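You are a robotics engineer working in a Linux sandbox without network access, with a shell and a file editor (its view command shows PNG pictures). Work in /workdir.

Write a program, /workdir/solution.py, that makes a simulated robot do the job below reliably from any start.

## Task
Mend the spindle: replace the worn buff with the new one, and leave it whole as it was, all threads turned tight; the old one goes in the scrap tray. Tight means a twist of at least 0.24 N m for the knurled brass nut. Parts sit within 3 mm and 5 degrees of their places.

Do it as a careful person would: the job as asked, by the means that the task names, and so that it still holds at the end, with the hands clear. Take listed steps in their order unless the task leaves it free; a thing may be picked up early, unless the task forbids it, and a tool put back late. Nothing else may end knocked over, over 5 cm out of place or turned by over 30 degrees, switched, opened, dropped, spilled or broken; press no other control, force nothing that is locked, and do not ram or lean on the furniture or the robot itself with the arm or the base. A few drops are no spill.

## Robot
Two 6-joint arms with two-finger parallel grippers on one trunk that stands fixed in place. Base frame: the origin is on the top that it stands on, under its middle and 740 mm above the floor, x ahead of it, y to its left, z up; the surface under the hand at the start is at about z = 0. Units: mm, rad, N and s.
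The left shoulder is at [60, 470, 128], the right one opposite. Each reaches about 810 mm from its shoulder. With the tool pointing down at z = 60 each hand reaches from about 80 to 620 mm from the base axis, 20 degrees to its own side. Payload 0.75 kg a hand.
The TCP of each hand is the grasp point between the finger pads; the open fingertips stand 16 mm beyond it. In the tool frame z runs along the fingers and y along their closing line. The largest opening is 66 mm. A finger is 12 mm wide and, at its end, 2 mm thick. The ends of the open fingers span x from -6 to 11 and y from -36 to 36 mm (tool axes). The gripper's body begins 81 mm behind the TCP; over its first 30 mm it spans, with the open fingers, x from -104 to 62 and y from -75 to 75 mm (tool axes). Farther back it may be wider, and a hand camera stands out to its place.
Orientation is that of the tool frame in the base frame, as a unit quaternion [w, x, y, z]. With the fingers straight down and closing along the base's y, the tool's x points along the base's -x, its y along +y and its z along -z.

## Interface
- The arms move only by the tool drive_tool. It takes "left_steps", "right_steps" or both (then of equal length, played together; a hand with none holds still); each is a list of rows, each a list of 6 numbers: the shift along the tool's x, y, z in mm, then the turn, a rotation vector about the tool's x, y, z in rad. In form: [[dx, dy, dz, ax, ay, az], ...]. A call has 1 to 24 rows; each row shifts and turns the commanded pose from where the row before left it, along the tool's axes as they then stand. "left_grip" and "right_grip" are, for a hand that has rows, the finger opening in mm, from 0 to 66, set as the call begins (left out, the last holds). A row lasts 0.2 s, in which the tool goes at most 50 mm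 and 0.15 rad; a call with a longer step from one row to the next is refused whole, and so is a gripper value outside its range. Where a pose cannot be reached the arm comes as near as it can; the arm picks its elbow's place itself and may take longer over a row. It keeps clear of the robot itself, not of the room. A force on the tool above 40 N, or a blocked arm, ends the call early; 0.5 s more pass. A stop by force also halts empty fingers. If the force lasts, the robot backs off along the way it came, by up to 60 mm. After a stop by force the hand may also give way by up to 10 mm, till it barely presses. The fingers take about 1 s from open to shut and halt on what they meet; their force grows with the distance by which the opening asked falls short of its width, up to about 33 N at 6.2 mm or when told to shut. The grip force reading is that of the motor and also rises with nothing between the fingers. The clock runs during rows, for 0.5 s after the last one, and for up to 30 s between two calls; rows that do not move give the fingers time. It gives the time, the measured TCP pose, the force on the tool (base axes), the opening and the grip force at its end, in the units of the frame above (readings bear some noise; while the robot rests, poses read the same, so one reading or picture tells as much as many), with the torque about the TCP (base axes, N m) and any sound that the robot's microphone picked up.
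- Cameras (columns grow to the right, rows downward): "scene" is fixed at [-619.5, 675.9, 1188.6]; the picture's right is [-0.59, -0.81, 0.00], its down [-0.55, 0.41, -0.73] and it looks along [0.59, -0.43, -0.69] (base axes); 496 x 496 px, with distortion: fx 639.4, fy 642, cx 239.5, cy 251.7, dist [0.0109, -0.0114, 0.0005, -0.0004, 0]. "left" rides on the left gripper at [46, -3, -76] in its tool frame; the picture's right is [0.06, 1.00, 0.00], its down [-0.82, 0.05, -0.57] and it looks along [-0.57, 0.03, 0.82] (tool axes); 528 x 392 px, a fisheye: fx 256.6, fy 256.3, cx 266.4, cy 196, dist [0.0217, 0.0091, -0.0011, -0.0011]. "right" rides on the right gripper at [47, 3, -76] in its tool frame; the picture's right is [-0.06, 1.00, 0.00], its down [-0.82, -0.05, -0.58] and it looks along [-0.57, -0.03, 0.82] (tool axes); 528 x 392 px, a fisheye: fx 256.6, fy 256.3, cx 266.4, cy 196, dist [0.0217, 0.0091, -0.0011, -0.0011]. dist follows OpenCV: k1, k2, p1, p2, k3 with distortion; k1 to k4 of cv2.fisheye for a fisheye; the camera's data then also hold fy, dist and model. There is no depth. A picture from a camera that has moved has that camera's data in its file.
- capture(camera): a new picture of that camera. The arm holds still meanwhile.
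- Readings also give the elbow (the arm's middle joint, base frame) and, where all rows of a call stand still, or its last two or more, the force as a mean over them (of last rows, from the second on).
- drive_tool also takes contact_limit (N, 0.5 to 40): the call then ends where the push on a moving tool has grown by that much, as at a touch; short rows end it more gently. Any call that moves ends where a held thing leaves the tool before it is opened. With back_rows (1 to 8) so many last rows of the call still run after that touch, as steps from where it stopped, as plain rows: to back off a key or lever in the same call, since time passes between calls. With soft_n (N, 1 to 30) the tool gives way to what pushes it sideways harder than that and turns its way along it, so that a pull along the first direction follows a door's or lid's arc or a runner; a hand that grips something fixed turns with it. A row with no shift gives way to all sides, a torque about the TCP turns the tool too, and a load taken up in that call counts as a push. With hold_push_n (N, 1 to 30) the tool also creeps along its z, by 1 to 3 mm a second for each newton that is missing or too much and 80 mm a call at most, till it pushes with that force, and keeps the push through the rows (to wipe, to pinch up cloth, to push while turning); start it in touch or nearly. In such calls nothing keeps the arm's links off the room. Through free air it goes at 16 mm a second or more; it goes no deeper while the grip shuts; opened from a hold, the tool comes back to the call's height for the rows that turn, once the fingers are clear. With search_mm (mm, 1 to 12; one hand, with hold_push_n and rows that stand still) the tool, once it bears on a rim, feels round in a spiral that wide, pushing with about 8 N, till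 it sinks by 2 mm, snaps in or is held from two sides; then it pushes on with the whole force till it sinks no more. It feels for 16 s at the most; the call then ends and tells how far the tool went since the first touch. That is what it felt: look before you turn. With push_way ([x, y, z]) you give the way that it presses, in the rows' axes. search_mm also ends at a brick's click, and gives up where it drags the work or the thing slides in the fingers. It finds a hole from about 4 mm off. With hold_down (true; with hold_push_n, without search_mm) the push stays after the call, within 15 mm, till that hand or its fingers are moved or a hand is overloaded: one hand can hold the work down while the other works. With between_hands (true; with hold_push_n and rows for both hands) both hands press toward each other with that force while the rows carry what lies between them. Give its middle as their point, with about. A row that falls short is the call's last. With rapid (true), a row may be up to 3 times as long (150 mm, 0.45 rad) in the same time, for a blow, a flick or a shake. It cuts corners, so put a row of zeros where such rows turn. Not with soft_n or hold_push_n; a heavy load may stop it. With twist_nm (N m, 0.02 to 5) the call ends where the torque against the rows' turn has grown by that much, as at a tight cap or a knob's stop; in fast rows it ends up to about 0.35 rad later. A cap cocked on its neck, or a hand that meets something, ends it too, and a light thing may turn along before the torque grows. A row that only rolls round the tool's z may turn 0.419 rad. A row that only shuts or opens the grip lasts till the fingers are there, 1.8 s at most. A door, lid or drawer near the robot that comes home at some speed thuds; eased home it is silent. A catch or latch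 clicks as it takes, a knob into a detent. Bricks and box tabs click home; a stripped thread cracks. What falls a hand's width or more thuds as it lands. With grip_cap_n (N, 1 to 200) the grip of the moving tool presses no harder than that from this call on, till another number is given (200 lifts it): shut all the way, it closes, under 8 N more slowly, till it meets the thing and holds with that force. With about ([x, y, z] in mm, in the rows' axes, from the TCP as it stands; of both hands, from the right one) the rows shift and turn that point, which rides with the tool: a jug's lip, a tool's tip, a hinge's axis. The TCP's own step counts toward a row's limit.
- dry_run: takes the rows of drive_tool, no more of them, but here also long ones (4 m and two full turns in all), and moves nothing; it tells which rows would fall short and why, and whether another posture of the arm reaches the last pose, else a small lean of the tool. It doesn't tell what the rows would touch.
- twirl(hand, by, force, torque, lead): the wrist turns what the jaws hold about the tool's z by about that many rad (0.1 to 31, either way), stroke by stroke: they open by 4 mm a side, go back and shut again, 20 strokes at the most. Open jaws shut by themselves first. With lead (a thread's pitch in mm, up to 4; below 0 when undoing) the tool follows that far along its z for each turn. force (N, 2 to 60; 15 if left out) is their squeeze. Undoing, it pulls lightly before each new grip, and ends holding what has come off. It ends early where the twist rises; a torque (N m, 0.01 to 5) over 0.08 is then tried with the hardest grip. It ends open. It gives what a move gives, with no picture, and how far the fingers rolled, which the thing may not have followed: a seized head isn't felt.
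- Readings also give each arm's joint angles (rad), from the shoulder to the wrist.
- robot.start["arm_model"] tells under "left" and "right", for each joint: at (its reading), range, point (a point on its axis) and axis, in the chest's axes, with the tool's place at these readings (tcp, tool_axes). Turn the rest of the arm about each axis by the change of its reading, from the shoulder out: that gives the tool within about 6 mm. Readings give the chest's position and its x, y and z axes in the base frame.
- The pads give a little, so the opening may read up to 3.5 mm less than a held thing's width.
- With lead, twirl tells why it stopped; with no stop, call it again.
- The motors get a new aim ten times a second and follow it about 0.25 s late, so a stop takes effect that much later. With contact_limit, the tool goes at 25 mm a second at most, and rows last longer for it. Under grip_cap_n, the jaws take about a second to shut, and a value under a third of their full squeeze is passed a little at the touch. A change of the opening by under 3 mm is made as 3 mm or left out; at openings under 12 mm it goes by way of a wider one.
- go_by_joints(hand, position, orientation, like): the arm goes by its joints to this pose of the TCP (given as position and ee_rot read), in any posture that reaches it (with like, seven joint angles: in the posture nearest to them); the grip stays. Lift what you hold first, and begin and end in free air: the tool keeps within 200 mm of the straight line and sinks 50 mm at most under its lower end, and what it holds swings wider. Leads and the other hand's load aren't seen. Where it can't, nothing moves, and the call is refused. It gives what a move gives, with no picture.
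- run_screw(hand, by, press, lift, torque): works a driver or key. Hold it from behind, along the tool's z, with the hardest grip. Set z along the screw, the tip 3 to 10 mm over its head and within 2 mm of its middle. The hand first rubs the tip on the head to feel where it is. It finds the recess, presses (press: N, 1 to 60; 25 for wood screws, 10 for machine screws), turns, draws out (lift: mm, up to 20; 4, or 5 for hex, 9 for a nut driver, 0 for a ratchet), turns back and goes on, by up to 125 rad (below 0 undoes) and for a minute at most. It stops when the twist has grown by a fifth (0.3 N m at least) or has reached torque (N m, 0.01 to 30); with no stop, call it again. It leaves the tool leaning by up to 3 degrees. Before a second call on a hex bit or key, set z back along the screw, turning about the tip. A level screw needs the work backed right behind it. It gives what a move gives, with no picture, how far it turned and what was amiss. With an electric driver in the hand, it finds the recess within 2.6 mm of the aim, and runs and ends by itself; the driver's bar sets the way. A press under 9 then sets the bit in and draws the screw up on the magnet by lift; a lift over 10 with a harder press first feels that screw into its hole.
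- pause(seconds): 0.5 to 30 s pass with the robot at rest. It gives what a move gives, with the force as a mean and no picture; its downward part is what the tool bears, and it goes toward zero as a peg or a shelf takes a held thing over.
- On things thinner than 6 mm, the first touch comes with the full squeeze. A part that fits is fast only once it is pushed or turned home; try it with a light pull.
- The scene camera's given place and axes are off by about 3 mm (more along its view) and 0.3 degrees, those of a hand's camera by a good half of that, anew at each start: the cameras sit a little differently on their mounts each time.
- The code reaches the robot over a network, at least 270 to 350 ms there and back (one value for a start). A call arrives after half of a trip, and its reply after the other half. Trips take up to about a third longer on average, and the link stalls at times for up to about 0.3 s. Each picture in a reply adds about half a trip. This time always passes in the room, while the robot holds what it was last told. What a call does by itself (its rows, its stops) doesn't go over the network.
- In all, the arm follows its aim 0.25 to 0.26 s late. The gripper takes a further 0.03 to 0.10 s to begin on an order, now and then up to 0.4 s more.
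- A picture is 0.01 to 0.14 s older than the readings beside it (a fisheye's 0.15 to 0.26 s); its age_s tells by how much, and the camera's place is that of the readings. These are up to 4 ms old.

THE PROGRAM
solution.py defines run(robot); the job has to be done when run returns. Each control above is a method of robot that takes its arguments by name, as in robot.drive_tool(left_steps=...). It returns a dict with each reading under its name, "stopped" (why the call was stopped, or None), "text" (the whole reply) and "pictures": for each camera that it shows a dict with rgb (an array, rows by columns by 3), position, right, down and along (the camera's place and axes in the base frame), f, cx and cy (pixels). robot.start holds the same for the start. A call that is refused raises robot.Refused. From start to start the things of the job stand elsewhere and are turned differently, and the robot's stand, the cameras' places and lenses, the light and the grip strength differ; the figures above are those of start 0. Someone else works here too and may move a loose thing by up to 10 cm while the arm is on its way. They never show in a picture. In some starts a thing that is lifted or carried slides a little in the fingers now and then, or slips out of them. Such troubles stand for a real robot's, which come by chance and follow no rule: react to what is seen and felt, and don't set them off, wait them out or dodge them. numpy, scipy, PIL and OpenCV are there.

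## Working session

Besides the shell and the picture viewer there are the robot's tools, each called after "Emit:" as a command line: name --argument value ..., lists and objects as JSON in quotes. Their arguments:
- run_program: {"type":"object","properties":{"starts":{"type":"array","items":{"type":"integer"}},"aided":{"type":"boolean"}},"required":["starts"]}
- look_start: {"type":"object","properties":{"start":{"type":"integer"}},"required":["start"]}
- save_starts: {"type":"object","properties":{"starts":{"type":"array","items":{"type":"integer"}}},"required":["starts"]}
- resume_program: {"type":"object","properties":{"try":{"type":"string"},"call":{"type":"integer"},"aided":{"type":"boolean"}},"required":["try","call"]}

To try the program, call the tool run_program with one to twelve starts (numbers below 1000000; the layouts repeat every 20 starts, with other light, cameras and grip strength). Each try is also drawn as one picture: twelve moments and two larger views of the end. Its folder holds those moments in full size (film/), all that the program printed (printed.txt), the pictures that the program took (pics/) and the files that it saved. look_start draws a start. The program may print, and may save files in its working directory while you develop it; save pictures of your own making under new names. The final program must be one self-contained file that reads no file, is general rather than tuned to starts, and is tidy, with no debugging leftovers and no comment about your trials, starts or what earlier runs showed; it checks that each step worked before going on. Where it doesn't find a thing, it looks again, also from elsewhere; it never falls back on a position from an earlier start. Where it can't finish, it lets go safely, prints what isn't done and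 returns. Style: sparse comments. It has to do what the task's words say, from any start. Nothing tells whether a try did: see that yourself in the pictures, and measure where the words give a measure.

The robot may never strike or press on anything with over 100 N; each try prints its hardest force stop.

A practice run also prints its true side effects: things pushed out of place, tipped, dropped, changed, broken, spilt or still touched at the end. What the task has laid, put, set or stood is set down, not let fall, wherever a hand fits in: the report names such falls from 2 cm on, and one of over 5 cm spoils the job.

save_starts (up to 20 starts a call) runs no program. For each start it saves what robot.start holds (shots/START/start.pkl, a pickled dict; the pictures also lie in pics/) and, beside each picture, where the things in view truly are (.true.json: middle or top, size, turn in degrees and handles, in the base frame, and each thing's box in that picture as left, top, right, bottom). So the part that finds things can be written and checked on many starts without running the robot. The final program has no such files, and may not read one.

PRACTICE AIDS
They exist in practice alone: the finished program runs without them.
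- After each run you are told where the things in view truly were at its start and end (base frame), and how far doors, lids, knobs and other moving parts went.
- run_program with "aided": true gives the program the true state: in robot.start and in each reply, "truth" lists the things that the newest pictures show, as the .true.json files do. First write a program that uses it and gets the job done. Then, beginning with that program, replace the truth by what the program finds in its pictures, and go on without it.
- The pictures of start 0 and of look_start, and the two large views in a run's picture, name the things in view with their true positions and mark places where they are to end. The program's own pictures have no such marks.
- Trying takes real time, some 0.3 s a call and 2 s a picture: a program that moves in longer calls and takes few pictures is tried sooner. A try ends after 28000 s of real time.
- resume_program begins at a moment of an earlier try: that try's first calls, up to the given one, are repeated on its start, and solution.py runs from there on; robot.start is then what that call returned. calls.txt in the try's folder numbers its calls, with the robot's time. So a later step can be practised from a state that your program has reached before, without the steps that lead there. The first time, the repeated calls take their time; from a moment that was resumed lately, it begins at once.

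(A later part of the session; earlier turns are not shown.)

View /workdir/view/a.png

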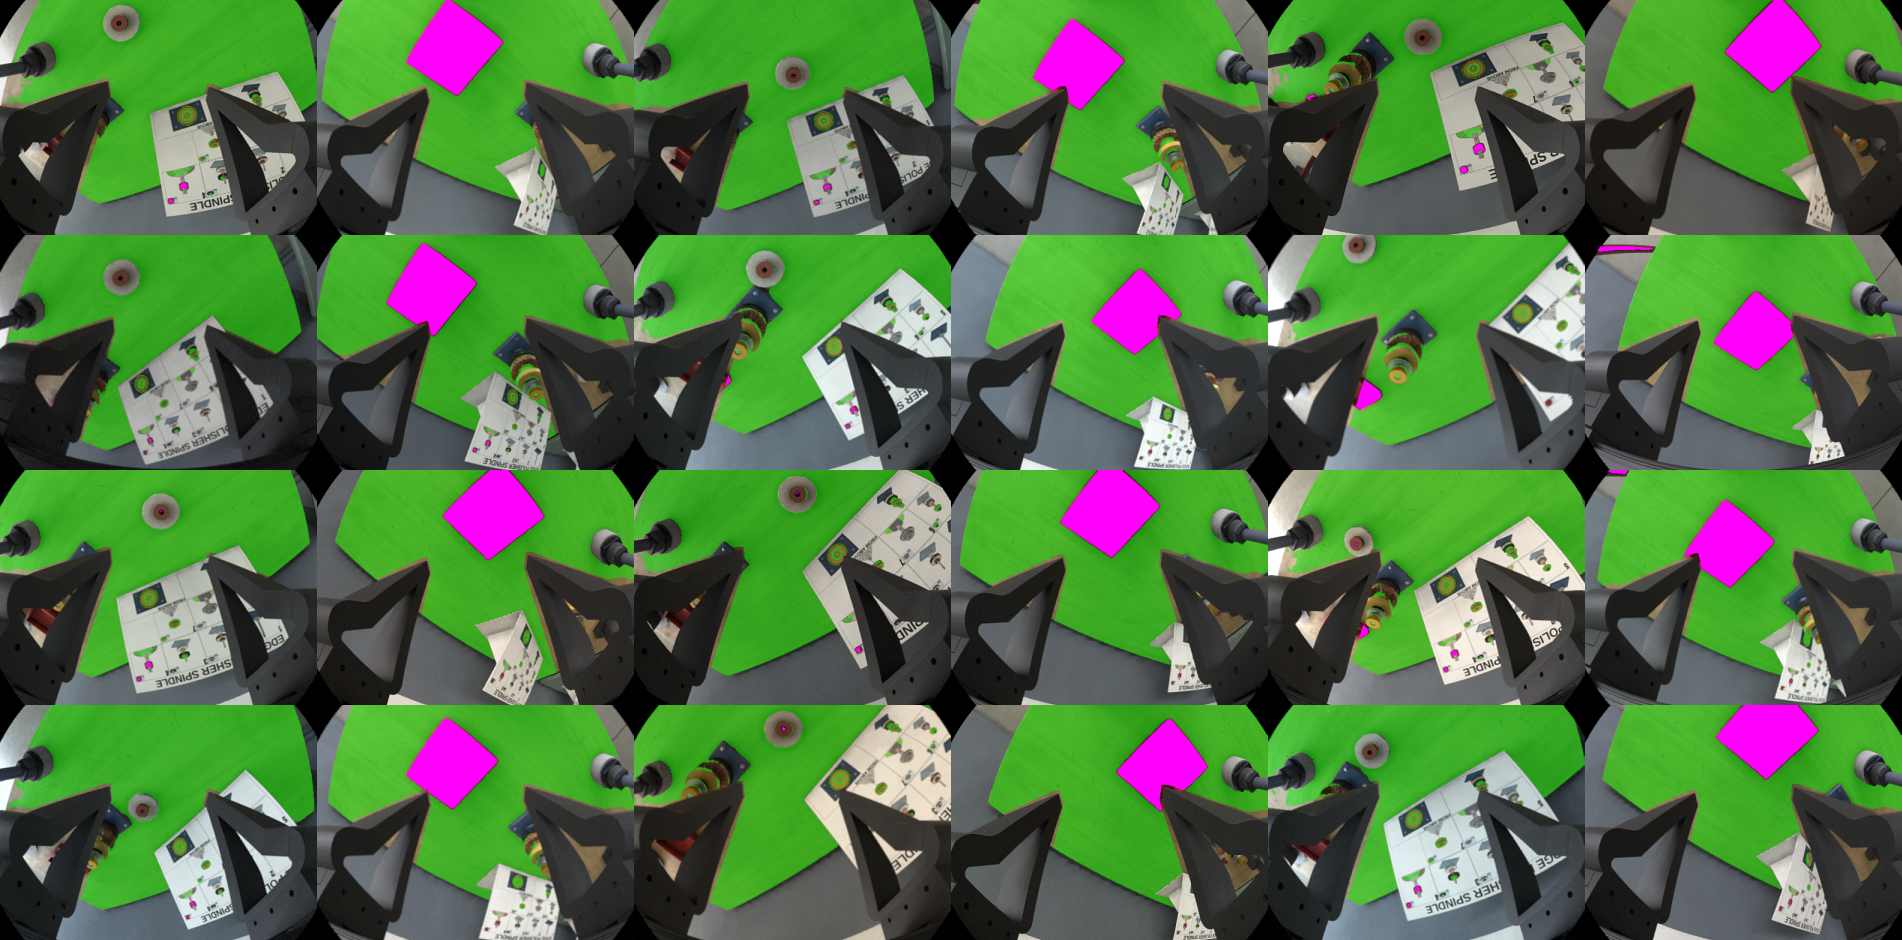

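```bash
cd /workdir && ls -la . src dev runs | head -100 && wc src/*.py
```

```text
.:
total 44
drwxr-xr-x  9 agent agent 4096 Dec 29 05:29 .
drwxr-xr-x 22 root  root  4096 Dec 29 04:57 ..
drwxr-xr-x  3 agent agent 4096 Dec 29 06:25 dev
drwxr-xr-x  2 agent agent 4096 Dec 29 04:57 pics
drwxr-xr-x 27 agent agent 4096 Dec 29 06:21 runs
drwxr-xr-x 22 agent agent 4096 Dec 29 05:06 shots
-rw-r--r--  1 agent agent  116 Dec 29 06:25 solution.py
drwxr-xr-x  2 agent agent 4096 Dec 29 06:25 src
drwxr-xr-x  3 agent agent 4096 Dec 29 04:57 start0
drwxr-xr-x  2 agent agent 4096 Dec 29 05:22 view

dev:
total 160
drwxr-xr-x 3 agent agent  4096 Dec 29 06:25 .
drwxr-xr-x 9 agent agent  4096 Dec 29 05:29 ..
drwxr-xr-x 2 agent agent  4096 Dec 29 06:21 __pycache__
-rw-r--r-- 1 agent agent   565 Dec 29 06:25 build.py
-rw-r--r-- 1 agent agent 55220 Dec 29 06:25 core.py
-rw-r--r-- 1 agent agent  6896 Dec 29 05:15 fit0.py
-rw-r--r-- 1 agent agent  1616 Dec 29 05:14 geo.py
-rw-r--r-- 1 agent agent  1658 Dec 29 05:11 kin.py
-rw-r--r-- 1 agent agent   409 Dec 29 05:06 mont.py
-rw-r--r-- 1 agent agent  3315 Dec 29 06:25 rec.py
-rw-r--r-- 1 agent agent  1650 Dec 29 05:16 rig0.py
-rw-r--r-- 1 agent agent   478 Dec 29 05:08 show.py
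-rw-r--r-- 1 agent agent  1391 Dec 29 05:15 t1.py
-rw-r--r-- 1 agent agent  1557 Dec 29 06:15 t10.py
-rw-r--r-- 1 agent agent  1108 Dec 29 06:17 t11.py
-rw-r--r-- 1 agent agent  1413 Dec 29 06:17 t12.py
-rw-r--r-- 1 agent agent  1627 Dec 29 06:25 t13.py
-rw-r--r-- 1 agent agent  3379 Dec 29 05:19 t2.py
-rw-r--r-- 1 agent agent  1217 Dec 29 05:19 t3.py
-rw-r--r-- 1 agent agent   950 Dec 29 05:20 t4.py
-rw-r--r-- 1 agent agent  2228 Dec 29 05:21 t5.py
-rw-r--r-- 1 agent agent  1035 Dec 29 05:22 t6.py
-rw-r--r-- 1 agent agent  1693 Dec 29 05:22 t7.py
-rw-r--r-- 1 agent agent  2826 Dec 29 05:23 t8.py
-rw-r--r-- 1 agent agent  1994 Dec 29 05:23 t9.py
-rw-r--r-- 1 agent agent  2219 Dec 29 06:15 x.py

runs:
total 108
drwxr-xr-x 27 agent agent 4096 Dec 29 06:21 .
drwxr-xr-x  9 agent agent 4096 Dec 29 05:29 ..
drwxr-xr-x  4 agent agent 4096 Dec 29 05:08 002_start0
drwxr-xr-x  4 agent agent 4096 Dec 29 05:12 003_start0
drwxr-xr-x  4 agent agent 4096 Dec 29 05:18 004_start1
drwxr-xr-x  4 agent agent 4096 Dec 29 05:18 004_start12
drwxr-xr-x  4 agent agent 4096 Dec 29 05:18 004_start17
drwxr-xr-x  4 agent agent 4096 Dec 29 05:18 004_start3
drwxr-xr-x  5 agent agent 4096 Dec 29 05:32 005_start12
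drwxr-xr-x  5 agent agent 4096 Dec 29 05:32 005_start17
drwxr-xr-x  5 agent agent 4096 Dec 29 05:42 006_start3
drwxr-xr-x  5 agent agent 4096 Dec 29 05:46 007_start3
drwxr-xr-x  5 agent agent 4096 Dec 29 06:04 008_start1
drwxr-xr-x  5 agent agent 4096 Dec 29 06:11 009_start3
drwxr-xr-x  4 agent agent 4096 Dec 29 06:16 010_start1
drwxr-xr-x  4 agent agent 4096 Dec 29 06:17 010_start10
drwxr-xr-x  4 agent agent 4096 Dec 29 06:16 010_start15
drwxr-xr-x  4 agent agent 4096 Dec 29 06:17 010_start17
drwxr-xr-x  4 agent agent 4096 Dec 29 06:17 010_start18
drwxr-xr-x  4 agent agent 4096 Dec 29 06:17 010_start19
drwxr-xr-x  4 agent agent 4096 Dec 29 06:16 010_start2
drwxr-xr-x  4 agent agent 4096 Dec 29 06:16 010_start5
drwxr-xr-x  4 agent agent 4096 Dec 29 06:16 010_start6
drwxr-xr-x  4 agent agent 4096 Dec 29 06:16 010_start7
drwxr-xr-x  4 agent agent 4096 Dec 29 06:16 010_start8
drwxr-xr-x  4 agent agent 4096 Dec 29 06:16 010_start9
drwxr-xr-x  4 agent agent 4096 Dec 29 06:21 011_start4

src:
total 72
drwxr-xr-x 2 agent agent  4096 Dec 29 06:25 .
drwxr-xr-x 9 agent agent  4096 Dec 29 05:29 ..
-rw-r--r-- 1 agent agent  6591 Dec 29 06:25 a_base.py
-rw-r--r-- 1 agent agent  2961 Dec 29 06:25 b_things.py
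-rw-r--r-- 1 agent agent 12896 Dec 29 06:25 c_vision.py
-rw-r--r-- 1 agent agent 15035 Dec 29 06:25 d_arm.py
-rw-r--r-- 1 agent agent 17702 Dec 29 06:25 e_job.py
  187   929  6591 src/a_base.py
   64   433  2961 src/b_things.py
  250  1745 12896 src/c_vision.py
  310  1817 15035 src/d_arm.py
  368  2005 17702 src/e_job.py
 1179  6929 55185 total
```

```bash
cd /workdir && cat src/a_base.py src/b_things.py
```

```text
import copy

import cv2
import numpy as np
from scipy.spatial import ConvexHull
from scipy.spatial.transform import Rotation

UP = np.array([0.0, 0.0, 1.0])


class Trouble(Exception):
    """A step cannot be done."""


class Slipped(Trouble):
    """The part has left the fingers."""


# ---------------------------------------------------------------- geometry

def rot(v):
    return cv2.Rodrigues(np.asarray(v, float))[0]


def rotvec(R):
    return Rotation.from_matrix(R).as_rotvec()


def frame(R=None, p=(0, 0, 0)):
    M = np.eye(4)
    if R is not None:
        M[:3, :3] = R
    M[:3, 3] = p
    return M


def inv(M):
    return frame(M[:3, :3].T, -M[:3, :3].T @ M[:3, 3])


def apply(M, P):
    return np.asarray(P, float) @ M[:3, :3].T + M[:3, 3]


def unit(v):
    return v / (np.linalg.norm(v, axis=-1, keepdims=True) + 1e-12)


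def offset(A, B):
    """The shift and turn that take pose B to pose A."""
    return np.r_[A[:3, 3] - B[:3, 3], rotvec(A[:3, :3] @ B[:3, :3].T)]


def nudged(M, d):
    return frame(rot(d[3:]) @ M[:3, :3], M[:3, 3] + d[:3])


def along(axis, p):
    """A pose at p whose z lies along axis."""
    x = unit(np.cross([0.0, 1.0, 0.0], axis) if abs(axis[1]) < 0.9 else np.cross(axis, UP))
    return frame(np.c_[x, np.cross(axis, x), axis], p)


def spread_in(M, shift, turn):
    """A pose covariance with these deviations along and about the axes of M."""
    T = np.kron(np.eye(2), M[:3, :3])
    return T @ np.diag(np.square(np.r_[shift, turn])) @ T.T


def apart(a, b):
    """The distance as seen from above."""
    return np.linalg.norm(np.asarray(a)[..., :2] - np.asarray(b)[..., :2], axis=-1)


def lean(axis):
    """Degrees between an axis and the vertical."""
    return np.degrees(np.arccos(np.clip(axis[2], -1, 1)))


# ---------------------------------------------------------------- shapes

class Turned:
    """A body of revolution, as frusta (low radius, high radius, low z, high z) from the bottom up."""

    def __init__(self, steps, bore=0.0):
        self.steps = np.array(steps, float)
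        self.bore = bore
        self.rings = sorted({ring for a, b, z0, z1 in steps for ring in ((a, z0), (b, z1))})
        if bore:
            self.rings += [(bore, steps[0][2]), (bore, steps[-1][3])]

    def edges(self, eye, gap):
        """Points and tangents of the rims and of the outline as seen from eye."""
        points, tangents = [], []
        for r, z in self.rings:
            n = max(12, int(2 * np.pi * r / gap))
            a = (np.arange(n) + 0.5) * 2 * np.pi / n
            points.append(np.c_[r * np.cos(a), r * np.sin(a), np.full(n, z)])
            tangents.append(np.c_[-np.sin(a), np.cos(a), np.zeros(n)])
        for r0, r1, z0, z1 in self.steps:
            slope = (r1 - r0) / (z1 - z0)
            c = (r0 + slope * (eye[2] - z0)) / max(np.hypot(*eye[:2]), 1e-6)
            n = int(1.5 * (z1 - z0) / gap)
            if abs(c) > 0.9 or not n:
                continue
            t = (np.arange(n) + 0.5) / n
            for side in (-1, 1):
                a = np.arctan2(eye[1], eye[0]) + side * np.arccos(c)
                out = np.array([np.cos(a), np.sin(a), 0])
                points.append(np.outer(r0 + (r1 - r0) * t, out) + np.outer(z0 + (z1 - z0) * t, UP))
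                tangents.append(np.tile(slope * out + UP, (n, 1)))
        return np.vstack(points), np.vstack(tangents)

    def hides(self, P, eye, slack=0.15):
        D = eye - P
        dz = np.where(np.abs(D[:, 2]) < 1e-9, 1e-9, D[:, 2])
        hidden = np.zeros(len(P), bool)
        for k, (r0, r1, z0, z1) in enumerate(self.steps):
            based = k > 0 and self.steps[k - 1, 1] >= r0
            capped = k + 1 < len(self.steps) and self.steps[k + 1, 0] >= r1
            ta = (z0 + (-slack if based else slack) - P[:, 2]) / dz
            tb = (z1 + (slack if capped else -slack) - P[:, 2]) / dz
            t0, t1 = np.maximum(np.minimum(ta, tb), 0), np.minimum(np.maximum(ta, tb), 1)
            slope = (r1 - r0) / (z1 - z0)
            r, dr = r0 - slack + slope * (P[:, 2] - z0), slope * D[:, 2]
            a = D[:, 0] ** 2 + D[:, 1] ** 2 - dr ** 2
            b = P[:, 0] * D[:, 0] + P[:, 1] * D[:, 1] - r * dr
            c = P[:, 0] ** 2 + P[:, 1] ** 2 - r ** 2
            tm = np.clip(-b / np.where(np.abs(a) < 1e-9, 1e-9, a), t0, t1)
            hidden |= (t1 > t0) & (np.min([(a * t + 2 * b) * t + c for t in (t0, t1, tm)], 0) < 0)
        ends = [P + D * np.maximum((z - P[:, 2]) / dz, 0)[:, None] for z in (self.steps[0, 2], self.steps[-1, 3])]
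        return hidden & (np.maximum(*[np.hypot(*end[:, :2].T) for end in ends]) > self.bore + 0.01)


class Slab:
    """A flat block with a bevelled rim, given as (inset, z) pairs. Only its outline counts as an edge."""

    def __init__(self, half, rim):
        self.half, self.rim = np.array(half, float), np.array(rim, float)

    def edges(self, eye, gap):
        points, tangents = [], []
        for k in (0, 1):
            for side in (-1, 1):
                out = self.half[k] - self.rim[:, 0]
                i = np.argmax(np.arctan2(out - side * eye[k], eye[2] - self.rim[:, 1]))
                along = np.arange(4 - self.half[1 - k], self.half[1 - k] - 4, gap)
                P = np.zeros((len(along), 3))
                P[:, k], P[:, 1 - k], P[:, 2] = side * out[i], along, self.rim[i, 1]
                points.append(P)
                tangents.append(np.tile(np.eye(3)[1 - k], (len(P), 1)))
        return np.vstack(points), np.vstack(tangents)

    def hides(self, P, eye):
        return np.zeros(len(P), bool)


class Lines:
    """Straight edges that hide nothing."""

    def __init__(self, ends):
        self.ends = np.array(ends, float)

    def edges(self, eye, gap):
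        runs = [np.linspace(a, b, 2 + int(np.linalg.norm(b - a) / gap)) for a, b in self.ends]
        return np.vstack(runs), np.vstack([np.tile(unit(r[-1] - r[0]), (len(r), 1)) for r in runs])

    def hides(self, P, eye):
        return np.zeros(len(P), bool)


class Lump:
    """A convex body that only hides things."""

    def __init__(self, corners):
        self.corners = np.array(corners, float)
        self.faces = ConvexHull(self.corners).equations

    def hides(self, P, eye, margin=0.8):
        start = P @ self.faces[:, :3].T + self.faces[:, 3] - margin
        rate = (eye - P) @ self.faces[:, :3].T
        t = -start / np.where(np.abs(rate) < 1e-9, 1e-9, rate)
        return np.where(rate < 0, t, 0).max(1).clip(0) < np.where(rate >= 0, t, 1).min(1).clip(None, 1)


def discs(*rows):
    return [(r, r, z0, z1) for r, z0, z1 in rows]


# ---------------------------------------------------------------- the spindle, its parts and the hand

class Part:
    """A ring on the spindle. It is gripped by its top step, with the hand pitched by so many degrees."""

    def __init__(self, name, steps, pitch, tips):
        self.name, self.pitch, self.tips = name, pitch, tips
        self.shape = Turned(discs(*steps), BORE)
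        self.radius = max(s[0] for s in steps)
        self.width, self.height = 2 * steps[-1][0], steps[-1][2]
        self.opening = min(66, self.width + 22)
        self.seat = self.place = None


BORE, SHAFT_RADIUS, SHAFT_TOP, SHOULDER = 6.0, 5.0, 176.0, 40.0
BUFF = [(44.8, 0, 18), (20, 18, 32)]
BASE = [(Slab((50, 70), [(0, 1), (0, 8.5), (2.6, 11.7)]), frame()),
        (Turned([(30, 22, 12, SHOULDER)]), frame())]
BASE += [(Turned(discs((5.4, 12, 15))), frame(p=(x, y, 0))) for x in (-35.7, 35.7) for y in (-55.7, 55.7)]


def make_parts():
    """The stack from the bottom up, and the new buff. A buff sits so low that the palm must lean past the shaft."""
    stack = [Part("worn buff", BUFF, 42, 20.0),
             Part("brush", [(45, 0, 17.5), (27, 17.5, 18), (20, 18, 32)], 20, 20.0),
             Part("spacer", [(14, 0, 16)], 20, 3.0),
             Part("burnisher", [(38, 0, 14), (20, 14, 28)], 20, 16.0),
             Part("flange", [(24, 0, 4), (15, 4, 14)], 20, 5.8),
             Part("nut", [(11.2, 0, 4), (18, 4, 16)], 0, 2.0)]
    z = SHOULDER
    for part in stack:
        part.seat, z = z, z + part.height
    new = Part("new buff", BUFF, 42, 20.0)
    new.seat = SHOULDER
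    return stack, new


def spindle_bodies(stack):
    low = stack[-1].seat + stack[-1].height if stack else SHOULDER
    shaft = [(Turned(discs((SHAFT_RADIUS, low, SHAFT_TOP))), frame())] if low < SHAFT_TOP else []
    return BASE + shaft + [(part.shape, frame(p=(0, 0, part.seat))) for part in stack]


# One finger in the tool frame, with y counted outward from the end of its pad.
FINGER_EDGES = np.array([[[8.4, 0.09, 16.24], [0.6, -0.07, 15.9]],
                         [[-2.0, 0.23, 14.13], [-21.44, 5.37, -41.72]],
                         [[8.54, 3.73, 14.59], [16.03, 17.99, -21.31]]])
FINGER_LUMPS = [[(9.3, 0, 16.5), (-0.7, 0, 16.5), (9.3, 2.5, 16.5), (-0.7, 2.5, 16.5),
                 (-25, 6, -53), (17, 5, -33), (18.5, 23, -33), (-25, 30, -53)],
                [(17, 5, -33), (20, 30, -33), (23, 7, -45), (23, 36, -42), (23, 7, -72), (23, 45, -72),
                 (-25, 6, -53), (-25, 40, -53), (-25, 7, -72), (-25, 45, -72)]]
FINGER_CORNER = np.array([9.3, 0, 16.5])


def on_finger(points, side, gap):
    return (np.array(points, float) + [0, gap / 2, 0]) * [1, side, 1]


# Where on the pads a part's axis should pass, for each pitch of the hand, and how near the shoulder that pitch works.
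PADS = {0: (1, 0, 8), 20: (3.5, 0, 8), 42: (7, 0, 14)}
NEAREST = {0: 150, 20: 205, 42: 250}
TRAY_HALF, TRAY_RIM, TRAY_FLOOR = np.array([75.0, 85.0]), 35.0, 4.0
```

```bash
cd /workdir && cat src/c_vision.py
```

```text
# ---------------------------------------------------------------- pictures

class View:
    """A picture, its lens, and the bodies (in the camera's frame) that stand in the way."""

    def __init__(self, picture):
        self.rgb = np.asarray(picture["rgb"])
        self.size = np.array(self.rgb.shape[1::-1])
        self.focus = np.array([picture["f"], picture.get("fy", picture["f"])], float)
        self.centre = np.array([picture["cx"], picture["cy"]], float)
        self.dist = np.r_[np.array(picture.get("dist", []), float), np.zeros(5)]
        self.fisheye = picture.get("model") == "fisheye"
        axes = np.array([picture["right"], picture["down"], picture["along"]], float).T
        self.pose = frame(Rotation.from_matrix(axes).as_matrix(), picture["position"])
        r, g, b = np.moveaxis(np.sqrt(self.rgb.astype(np.float32) + 8) * 16, 2, 0)
        self.tones = np.dstack([(r + g + b) / 3, 1.2 * (r - g), 0.6 * (r + g) - 1.2 * b])
        self.screens = []
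        self.mask = np.zeros(self.rgb.shape[:2], bool)
        self.ridges = self.hues = self.q = None

    def pixels(self, P):
        k = self.dist
        if self.fisheye:
            r = np.hypot(P[..., 0], P[..., 1]) + 1e-9
            t = np.minimum(np.arctan2(r, P[..., 2]), 1.7)
            s = t * t
            xy = P[..., :2] * (t * (1 + s * (k[0] + s * (k[1] + s * (k[2] + s * k[3])))) / r)[..., None]
        else:
            x, y = np.moveaxis(P[..., :2] / np.maximum(P[..., 2:], 1e-3), -1, 0).clip(-1.5, 1.5)
            s = x * x + y * y
            g = 1 + s * (k[0] + s * (k[1] + s * k[4]))
            xy = np.stack([x * g + 2 * k[2] * x * y + k[3] * (s + 2 * x * x),
                           y * g + k[2] * (s + 2 * y * y) + 2 * k[3] * x * y], -1)
        return xy * self.focus + self.centre

    def rays(self, uv):
        aim = uv = np.asarray(uv, float)
        for _ in range(4):
            xy = (aim - self.centre) / self.focus
            t = np.linalg.norm(xy, axis=-1, keepdims=True) + 1e-9
            ray = np.concatenate([xy * np.sin(t) / t, np.cos(t)] if self.fisheye else [xy, t * 0 + 1], -1)
            aim = aim + uv - self.pixels(ray)
        return unit(ray)

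    def inside(self, uv, margin=3):
        return ((uv > margin) & (uv < self.size - 1 - margin)).all(-1)

    def sees(self, points):
        """Which points of the room lie in the picture and clear of the fingers, and their pixels."""
        uv = self.pixels(apply(inv(self.pose), points))
        return self.inside(uv) & ~self.lookup(self.mask, uv), uv

    def lookup(self, image, uv):
        at = np.clip(np.round(uv).astype(int), 0, self.size - 1)
        return image[at[..., 1], at[..., 0]]

    def add_fingers(self, mount, gap):
        mask = np.zeros(self.mask.shape, np.uint8)
        for side in (-1, 1):
            for corners in FINGER_LUMPS:
                lump = Lump(apply(inv(mount), on_finger(corners, side, gap)))
                self.screens.append((lump, frame()))
                cv2.fillConvexPoly(mask, cv2.convexHull(self.pixels(lump.corners).astype(np.int32)), 1)
        self.mask = cv2.dilate(mask, np.ones((5, 5), np.uint8)) > 0

    def outline(self, M, bodies, gap=2.0, screened=True):
        """The visible edge points of bodies at pose M in the camera: points, pixels and normals."""
        eye = inv(M)[:3, 3]
        found = [(B, *shape.edges(apply(inv(B), eye), gap)) for shape, B in bodies]
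        P = np.vstack([apply(B, p) for B, p, _ in found])
        D = np.vstack([d @ B[:3, :3].T for B, _, d in found])
        uv = self.pixels(apply(M, P))
        keep = self.inside(uv) if screened else np.ones(len(P), bool)
        for shape, B in bodies + [(s, inv(M) @ B) for s, B in self.screens if screened]:
            keep[keep] = ~shape.hides(apply(inv(B), P[keep]), apply(inv(B), eye))
        P, D, uv = P[keep], D[keep], uv[keep]
        along = unit(self.pixels(apply(M, P + 0.1 * D)) - uv)
        return P, uv, np.c_[along[:, 1], -along[:, 0]]

    def nearest_edges(self, uv, normals, width):
        """How far along each normal the likeliest edge lies, and its contrast."""
        reach = np.ceil(2.2 * width) + 1
        s = np.arange(-reach, reach + 0.01, 0.5)
        tones = 0
        for aside in (-1.2, 0, 1.2):
            at = (uv + aside * normals[:, ::-1] * [-1, 1])[:, None] + s[:, None] * normals[:, None]
            tones = tones + cv2.remap(self.tones, at.astype(np.float32), None, cv2.INTER_CUBIC,
                                      borderMode=cv2.BORDER_REPLICATE)
        g, s = np.linalg.norm(tones[:, 4:] - tones[:, :-4], axis=2) / 6, s[2:-2]
        peak = (g[:, 1:-1] >= g[:, :-2]) & (g[:, 1:-1] > g[:, 2:])
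        merit = peak * np.sqrt(g[:, 1:-1]) * np.exp(-0.5 * (s[1:-1] / (1.2 * width)) ** 2)
        k = merit.argmax(1) + 1
        a, b, c = (g[np.arange(len(g)), k + i] for i in (-1, 0, 1))
        return s[k] + 0.5 * np.clip(0.5 * (a - c) / np.minimum(a - 2 * b + c, -1e-6), -0.5, 0.5), b * peak.any(1)

    def edge_strength(self, uv, normals):
        """From 0 to 1: how clear an edge with that normal lies at each pixel."""
        if self.ridges is None:
            smooth = cv2.GaussianBlur(self.tones, (0, 0), 1.1)
            gx, gy = cv2.Sobel(smooth, cv2.CV_32F, 1, 0) / 8, cv2.Sobel(smooth, cv2.CV_32F, 0, 1) / 8
            g = [np.linalg.norm(gx * np.cos(a) + gy * np.sin(a), axis=2) for a in np.arange(8) * np.pi / 8]
            self.ridges = np.array([cv2.GaussianBlur(np.tanh(np.maximum(g[k] - g[k - 4], 0) / 6), (0, 0), 1.0)
                                    for k in range(8)])
            self.ridges[:, self.mask] = 0.15
            self.ridges[:, [0, -1]] = self.ridges[:, :, [0, -1]] = 0.1
        way = np.round(np.arctan2(normals[..., 1], normals[..., 0]) * 8 / np.pi).astype(int) % 8
        at = np.clip(np.round(uv).astype(int), 0, self.size - 1)
        return self.ridges[way, at[..., 1], at[..., 0]]


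class Fit:
    """The pose of bodies in a picture, refined on their edges from pose M, with a prior about pose mean."""

    def __init__(self, view, bodies, M, spread, mean=None, widths=(3, 2, 1.5, 1.2, 1.2)):
        mean = M if mean is None else mean
        prior = np.linalg.inv(spread) if np.ndim(spread) == 2 else np.diag(1 / np.square(spread))
        self.pose, self.count, self.support, self.info = M, 0, 0.0, np.zeros((6, 6))
        for width in widths:
            P, uv, normals = view.outline(M, bodies)
            if len(P) < 12:
                return
            miss, contrast = view.nearest_edges(uv, normals, width)
            X = apply(M, P)
            G = np.stack([((view.pixels(X + 0.01 * e) - uv) * normals).sum(1) * 100 for e in np.eye(3)], 1)
            J = np.c_[G, np.cross(X - M[:3, 3], G)]
            sure, pull, step = np.clip((contrast - 2) / 8, 0, 1), prior @ offset(M, mean), np.zeros(6)
            for k in range(5):
                w = sure / (1 + ((miss - J @ step) / (width * (0.5 if k else 1))) ** 2) ** 2
                info = J.T @ (J * w[:, None])
                step = np.linalg.solve(info + prior, J.T @ (w * miss) - pull)
            M = nudged(M, step)
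        self.pose, self.count, self.info = M, len(P), info
        self.support = float((np.clip((contrast - 2) / 4, 0, 1) * (np.abs(miss - J @ step) < 0.9)).mean())


def best_aim(view, bodies, M, reach):
    """M turned about the camera so that the outline lies best on the picture's edges, within reach pixels."""
    span = np.arange(-reach, reach + 1, 1.5)
    shifts = np.stack(np.meshgrid(span, span), -1).reshape(-1, 1, 2)
    found = []
    for roll in np.linspace(-1, 1, 5) * reach / 350:
        rolled = frame(rot(unit(M[:3, 3]) * roll)) @ M
        _, uv, normals = view.outline(rolled, bodies, 5.0)
        if len(uv) >= 12:
            score = view.edge_strength(uv + shifts, normals).mean(1)
            a, b = view.rays([uv.mean(0), uv.mean(0) + shifts[score.argmax(), 0]])
            found.append((score.max(), frame(rot(np.cross(a, b))) @ rolled))
    return max(found, key=lambda f: f[0])[1] if found else M


def camera_mount(view, mount, gap):
    """The camera's pose on the hand, corrected by where the fingers appear."""
    bodies = [(Lines([on_finger(edge, side, gap) for edge in FINGER_EDGES for side in (-1, 1)]), frame())]
    M = inv(mount)
    P, uv, normals = view.outline(M, bodies)
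    shifts = np.stack(np.meshgrid(np.arange(-4, 4.1, 0.5), np.arange(-4, 4.1, 0.5), np.arange(-8, 8.1, 1)), -1)
    shifts = shifts.reshape(-1, 1, 3)
    score = view.edge_strength(view.pixels(apply(M, P) + shifts), normals).mean(1)
    first = frame(p=shifts[score.argmax(), 0]) @ M
    fit = Fit(view, bodies, first, (2, 2, 3, 0.003, 0.003, 0.003), M, (2, 1.5, 1, 1))
    return inv(fit.pose), fit.support


def grid(low, high, step):
    x, y = np.meshgrid(*[np.arange(a, b + step / 2, step) for a, b in zip(low, high)], indexing="ij")
    return np.stack([x, y, 0 * x], -1)


TABLE = grid((-100, -600), (700, 600), 5.0)


def hues(view):
    """Each pixel's colour against that of the table top: the logarithms of brightness, red share and blue share."""
    r, g, b = np.moveaxis(np.log(cv2.GaussianBlur(view.rgb.astype(np.float32), (0, 0), 1.2) + 4), 2, 0)
    colours = np.dstack([g, r - g, b - g])
    seen, uv = view.sees(grid((60, -480), (420, 480), 10.0))
    table = view.lookup(colours, uv)[seen] if seen.sum() > 50 else colours[~view.mask]
    warm = (table[:, 1] - table[:, 2] > 0.3) & (table[:, 1] < 0.7)
    return colours - np.median(table[warm] if warm.sum() > 20 else table, 0)


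def bare_wood(view):
    light, red, blue = np.moveaxis(view.hues, 2, 0)
    return (light > -0.8) & (light < 0.6) & (np.abs(red) < 0.11) & (np.abs(blue) < 0.2) & ~view.mask


def red_paint(view):
    return (view.hues[..., 1] > 0.45) & (view.hues[..., 2] > -0.1) & ~view.mask


def scan(view, bodies, around, reach):
    """Likely places of upright bodies on the table within reach of a point, the likeliest first."""
    found = []
    for centre in around + grid((-reach, -reach), (reach, reach), 50.0).reshape(-1, 3):
        M = inv(view.pose) @ frame(p=centre)
        far = np.linalg.norm(M[:3, 3])
        if far < 900 + 900 * (not view.fisheye) and view.inside(view.pixels(M[:3, 3]), -20):
            size = far / view.focus[0]
            P, _, normals = view.outline(M, bodies, max(5 * size, 4.0), screened=False)
            shifts = grid((-25, -25), (25, 25), max(1.8 * size, 1.5)).reshape(-1, 1, 3)
            score = view.edge_strength(view.pixels(apply(M, P + shifts)), normals).mean(1)
            found.append((score.max(), centre + shifts[score.argmax(), 0]))
    return [place for _, place in sorted(found, key=lambda f: -f[0])]


def fit_upright(view, bodies, place, doubt=10.0):
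    C = inv(view.pose)
    return Fit(view, bodies, C @ frame(p=place), spread_in(C, [doubt] * 2 + [doubt / 2], [doubt / 200] * 3),
               widths=(4, 3, 2, 1.5, 1.2, 1.2))


def ring_of(radius, z=0.0):
    a = np.arange(24) * np.pi / 12
    return np.c_[radius * np.cos(a), radius * np.sin(a), np.full(24, z)]


def fit_held(view, part, mount, hold):
    """The part between the fingers. It may have slid on the pads and pivoted about their closing line."""
    bodies, C, pivot = [(part.shape, frame())], inv(mount), np.array([3.0, 0, 10])
    shifts = grid((-7, -7), (7, 7), 0.75).reshape(-1, 1, 3)[..., [0, 2, 1]]
    tilts, starts, scores = np.radians(np.arange(-30, 31, 3)), [], []
    for tilt in tilts:
        R = rot([0, tilt, 0])
        T = frame(R, pivot - R @ pivot) @ along(hold.axis, hold.point)
        P, _, normals = view.outline(C @ T, bodies, 3.0)
        score = view.edge_strength(view.pixels(apply(C, apply(T, P) + shifts)), normals).sum(1) / max(len(P), 20)
        starts.append(C @ frame(p=shifts[score.argmax(), 0]) @ T)
        scores.append(score.max())
    padded = np.r_[0, scores, 0]
    peaks = [k for k in np.argsort(scores)[::-1] if scores[k] >= max(padded[k], padded[k + 2])][:3]
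    fits = [(Fit(view, bodies, M, spread_in(C, (3, 1, 3), (0.03, 0.12, 0.03)), widths=(2, 1.5, 1.2, 1.2)), tilt)
            for M, tilt in [(starts[k], tilts[k]) for k in peaks] + [(C @ along(hold.axis, hold.point), 0)]]
    return max(fits, key=lambda f: f[0].support - 0.3 * abs(f[1]))[0]


def tray_middle(view):
    """The middle of the red tray, where all of it is in the picture."""
    red, foot = red_paint(view), True
    for z in (0, TRAY_RIM):
        seen, uv = view.sees(TABLE + UP * z)
        foot = foot & seen & view.lookup(red, uv)
    count, labels, stats, _ = cv2.connectedComponentsWithStats(foot.astype(np.uint8))
    if count > 1:
        cells = TABLE[labels == 1 + stats[1:, cv2.CC_STAT_AREA].argmax()]
        middle, size, _ = cv2.minAreaRect(cells[:, :2].astype(np.float32))
        if np.abs(np.sort(size) + 3 - 2 * TRAY_HALF).max() < 16:
            return np.r_[middle, 0]
    return None
```

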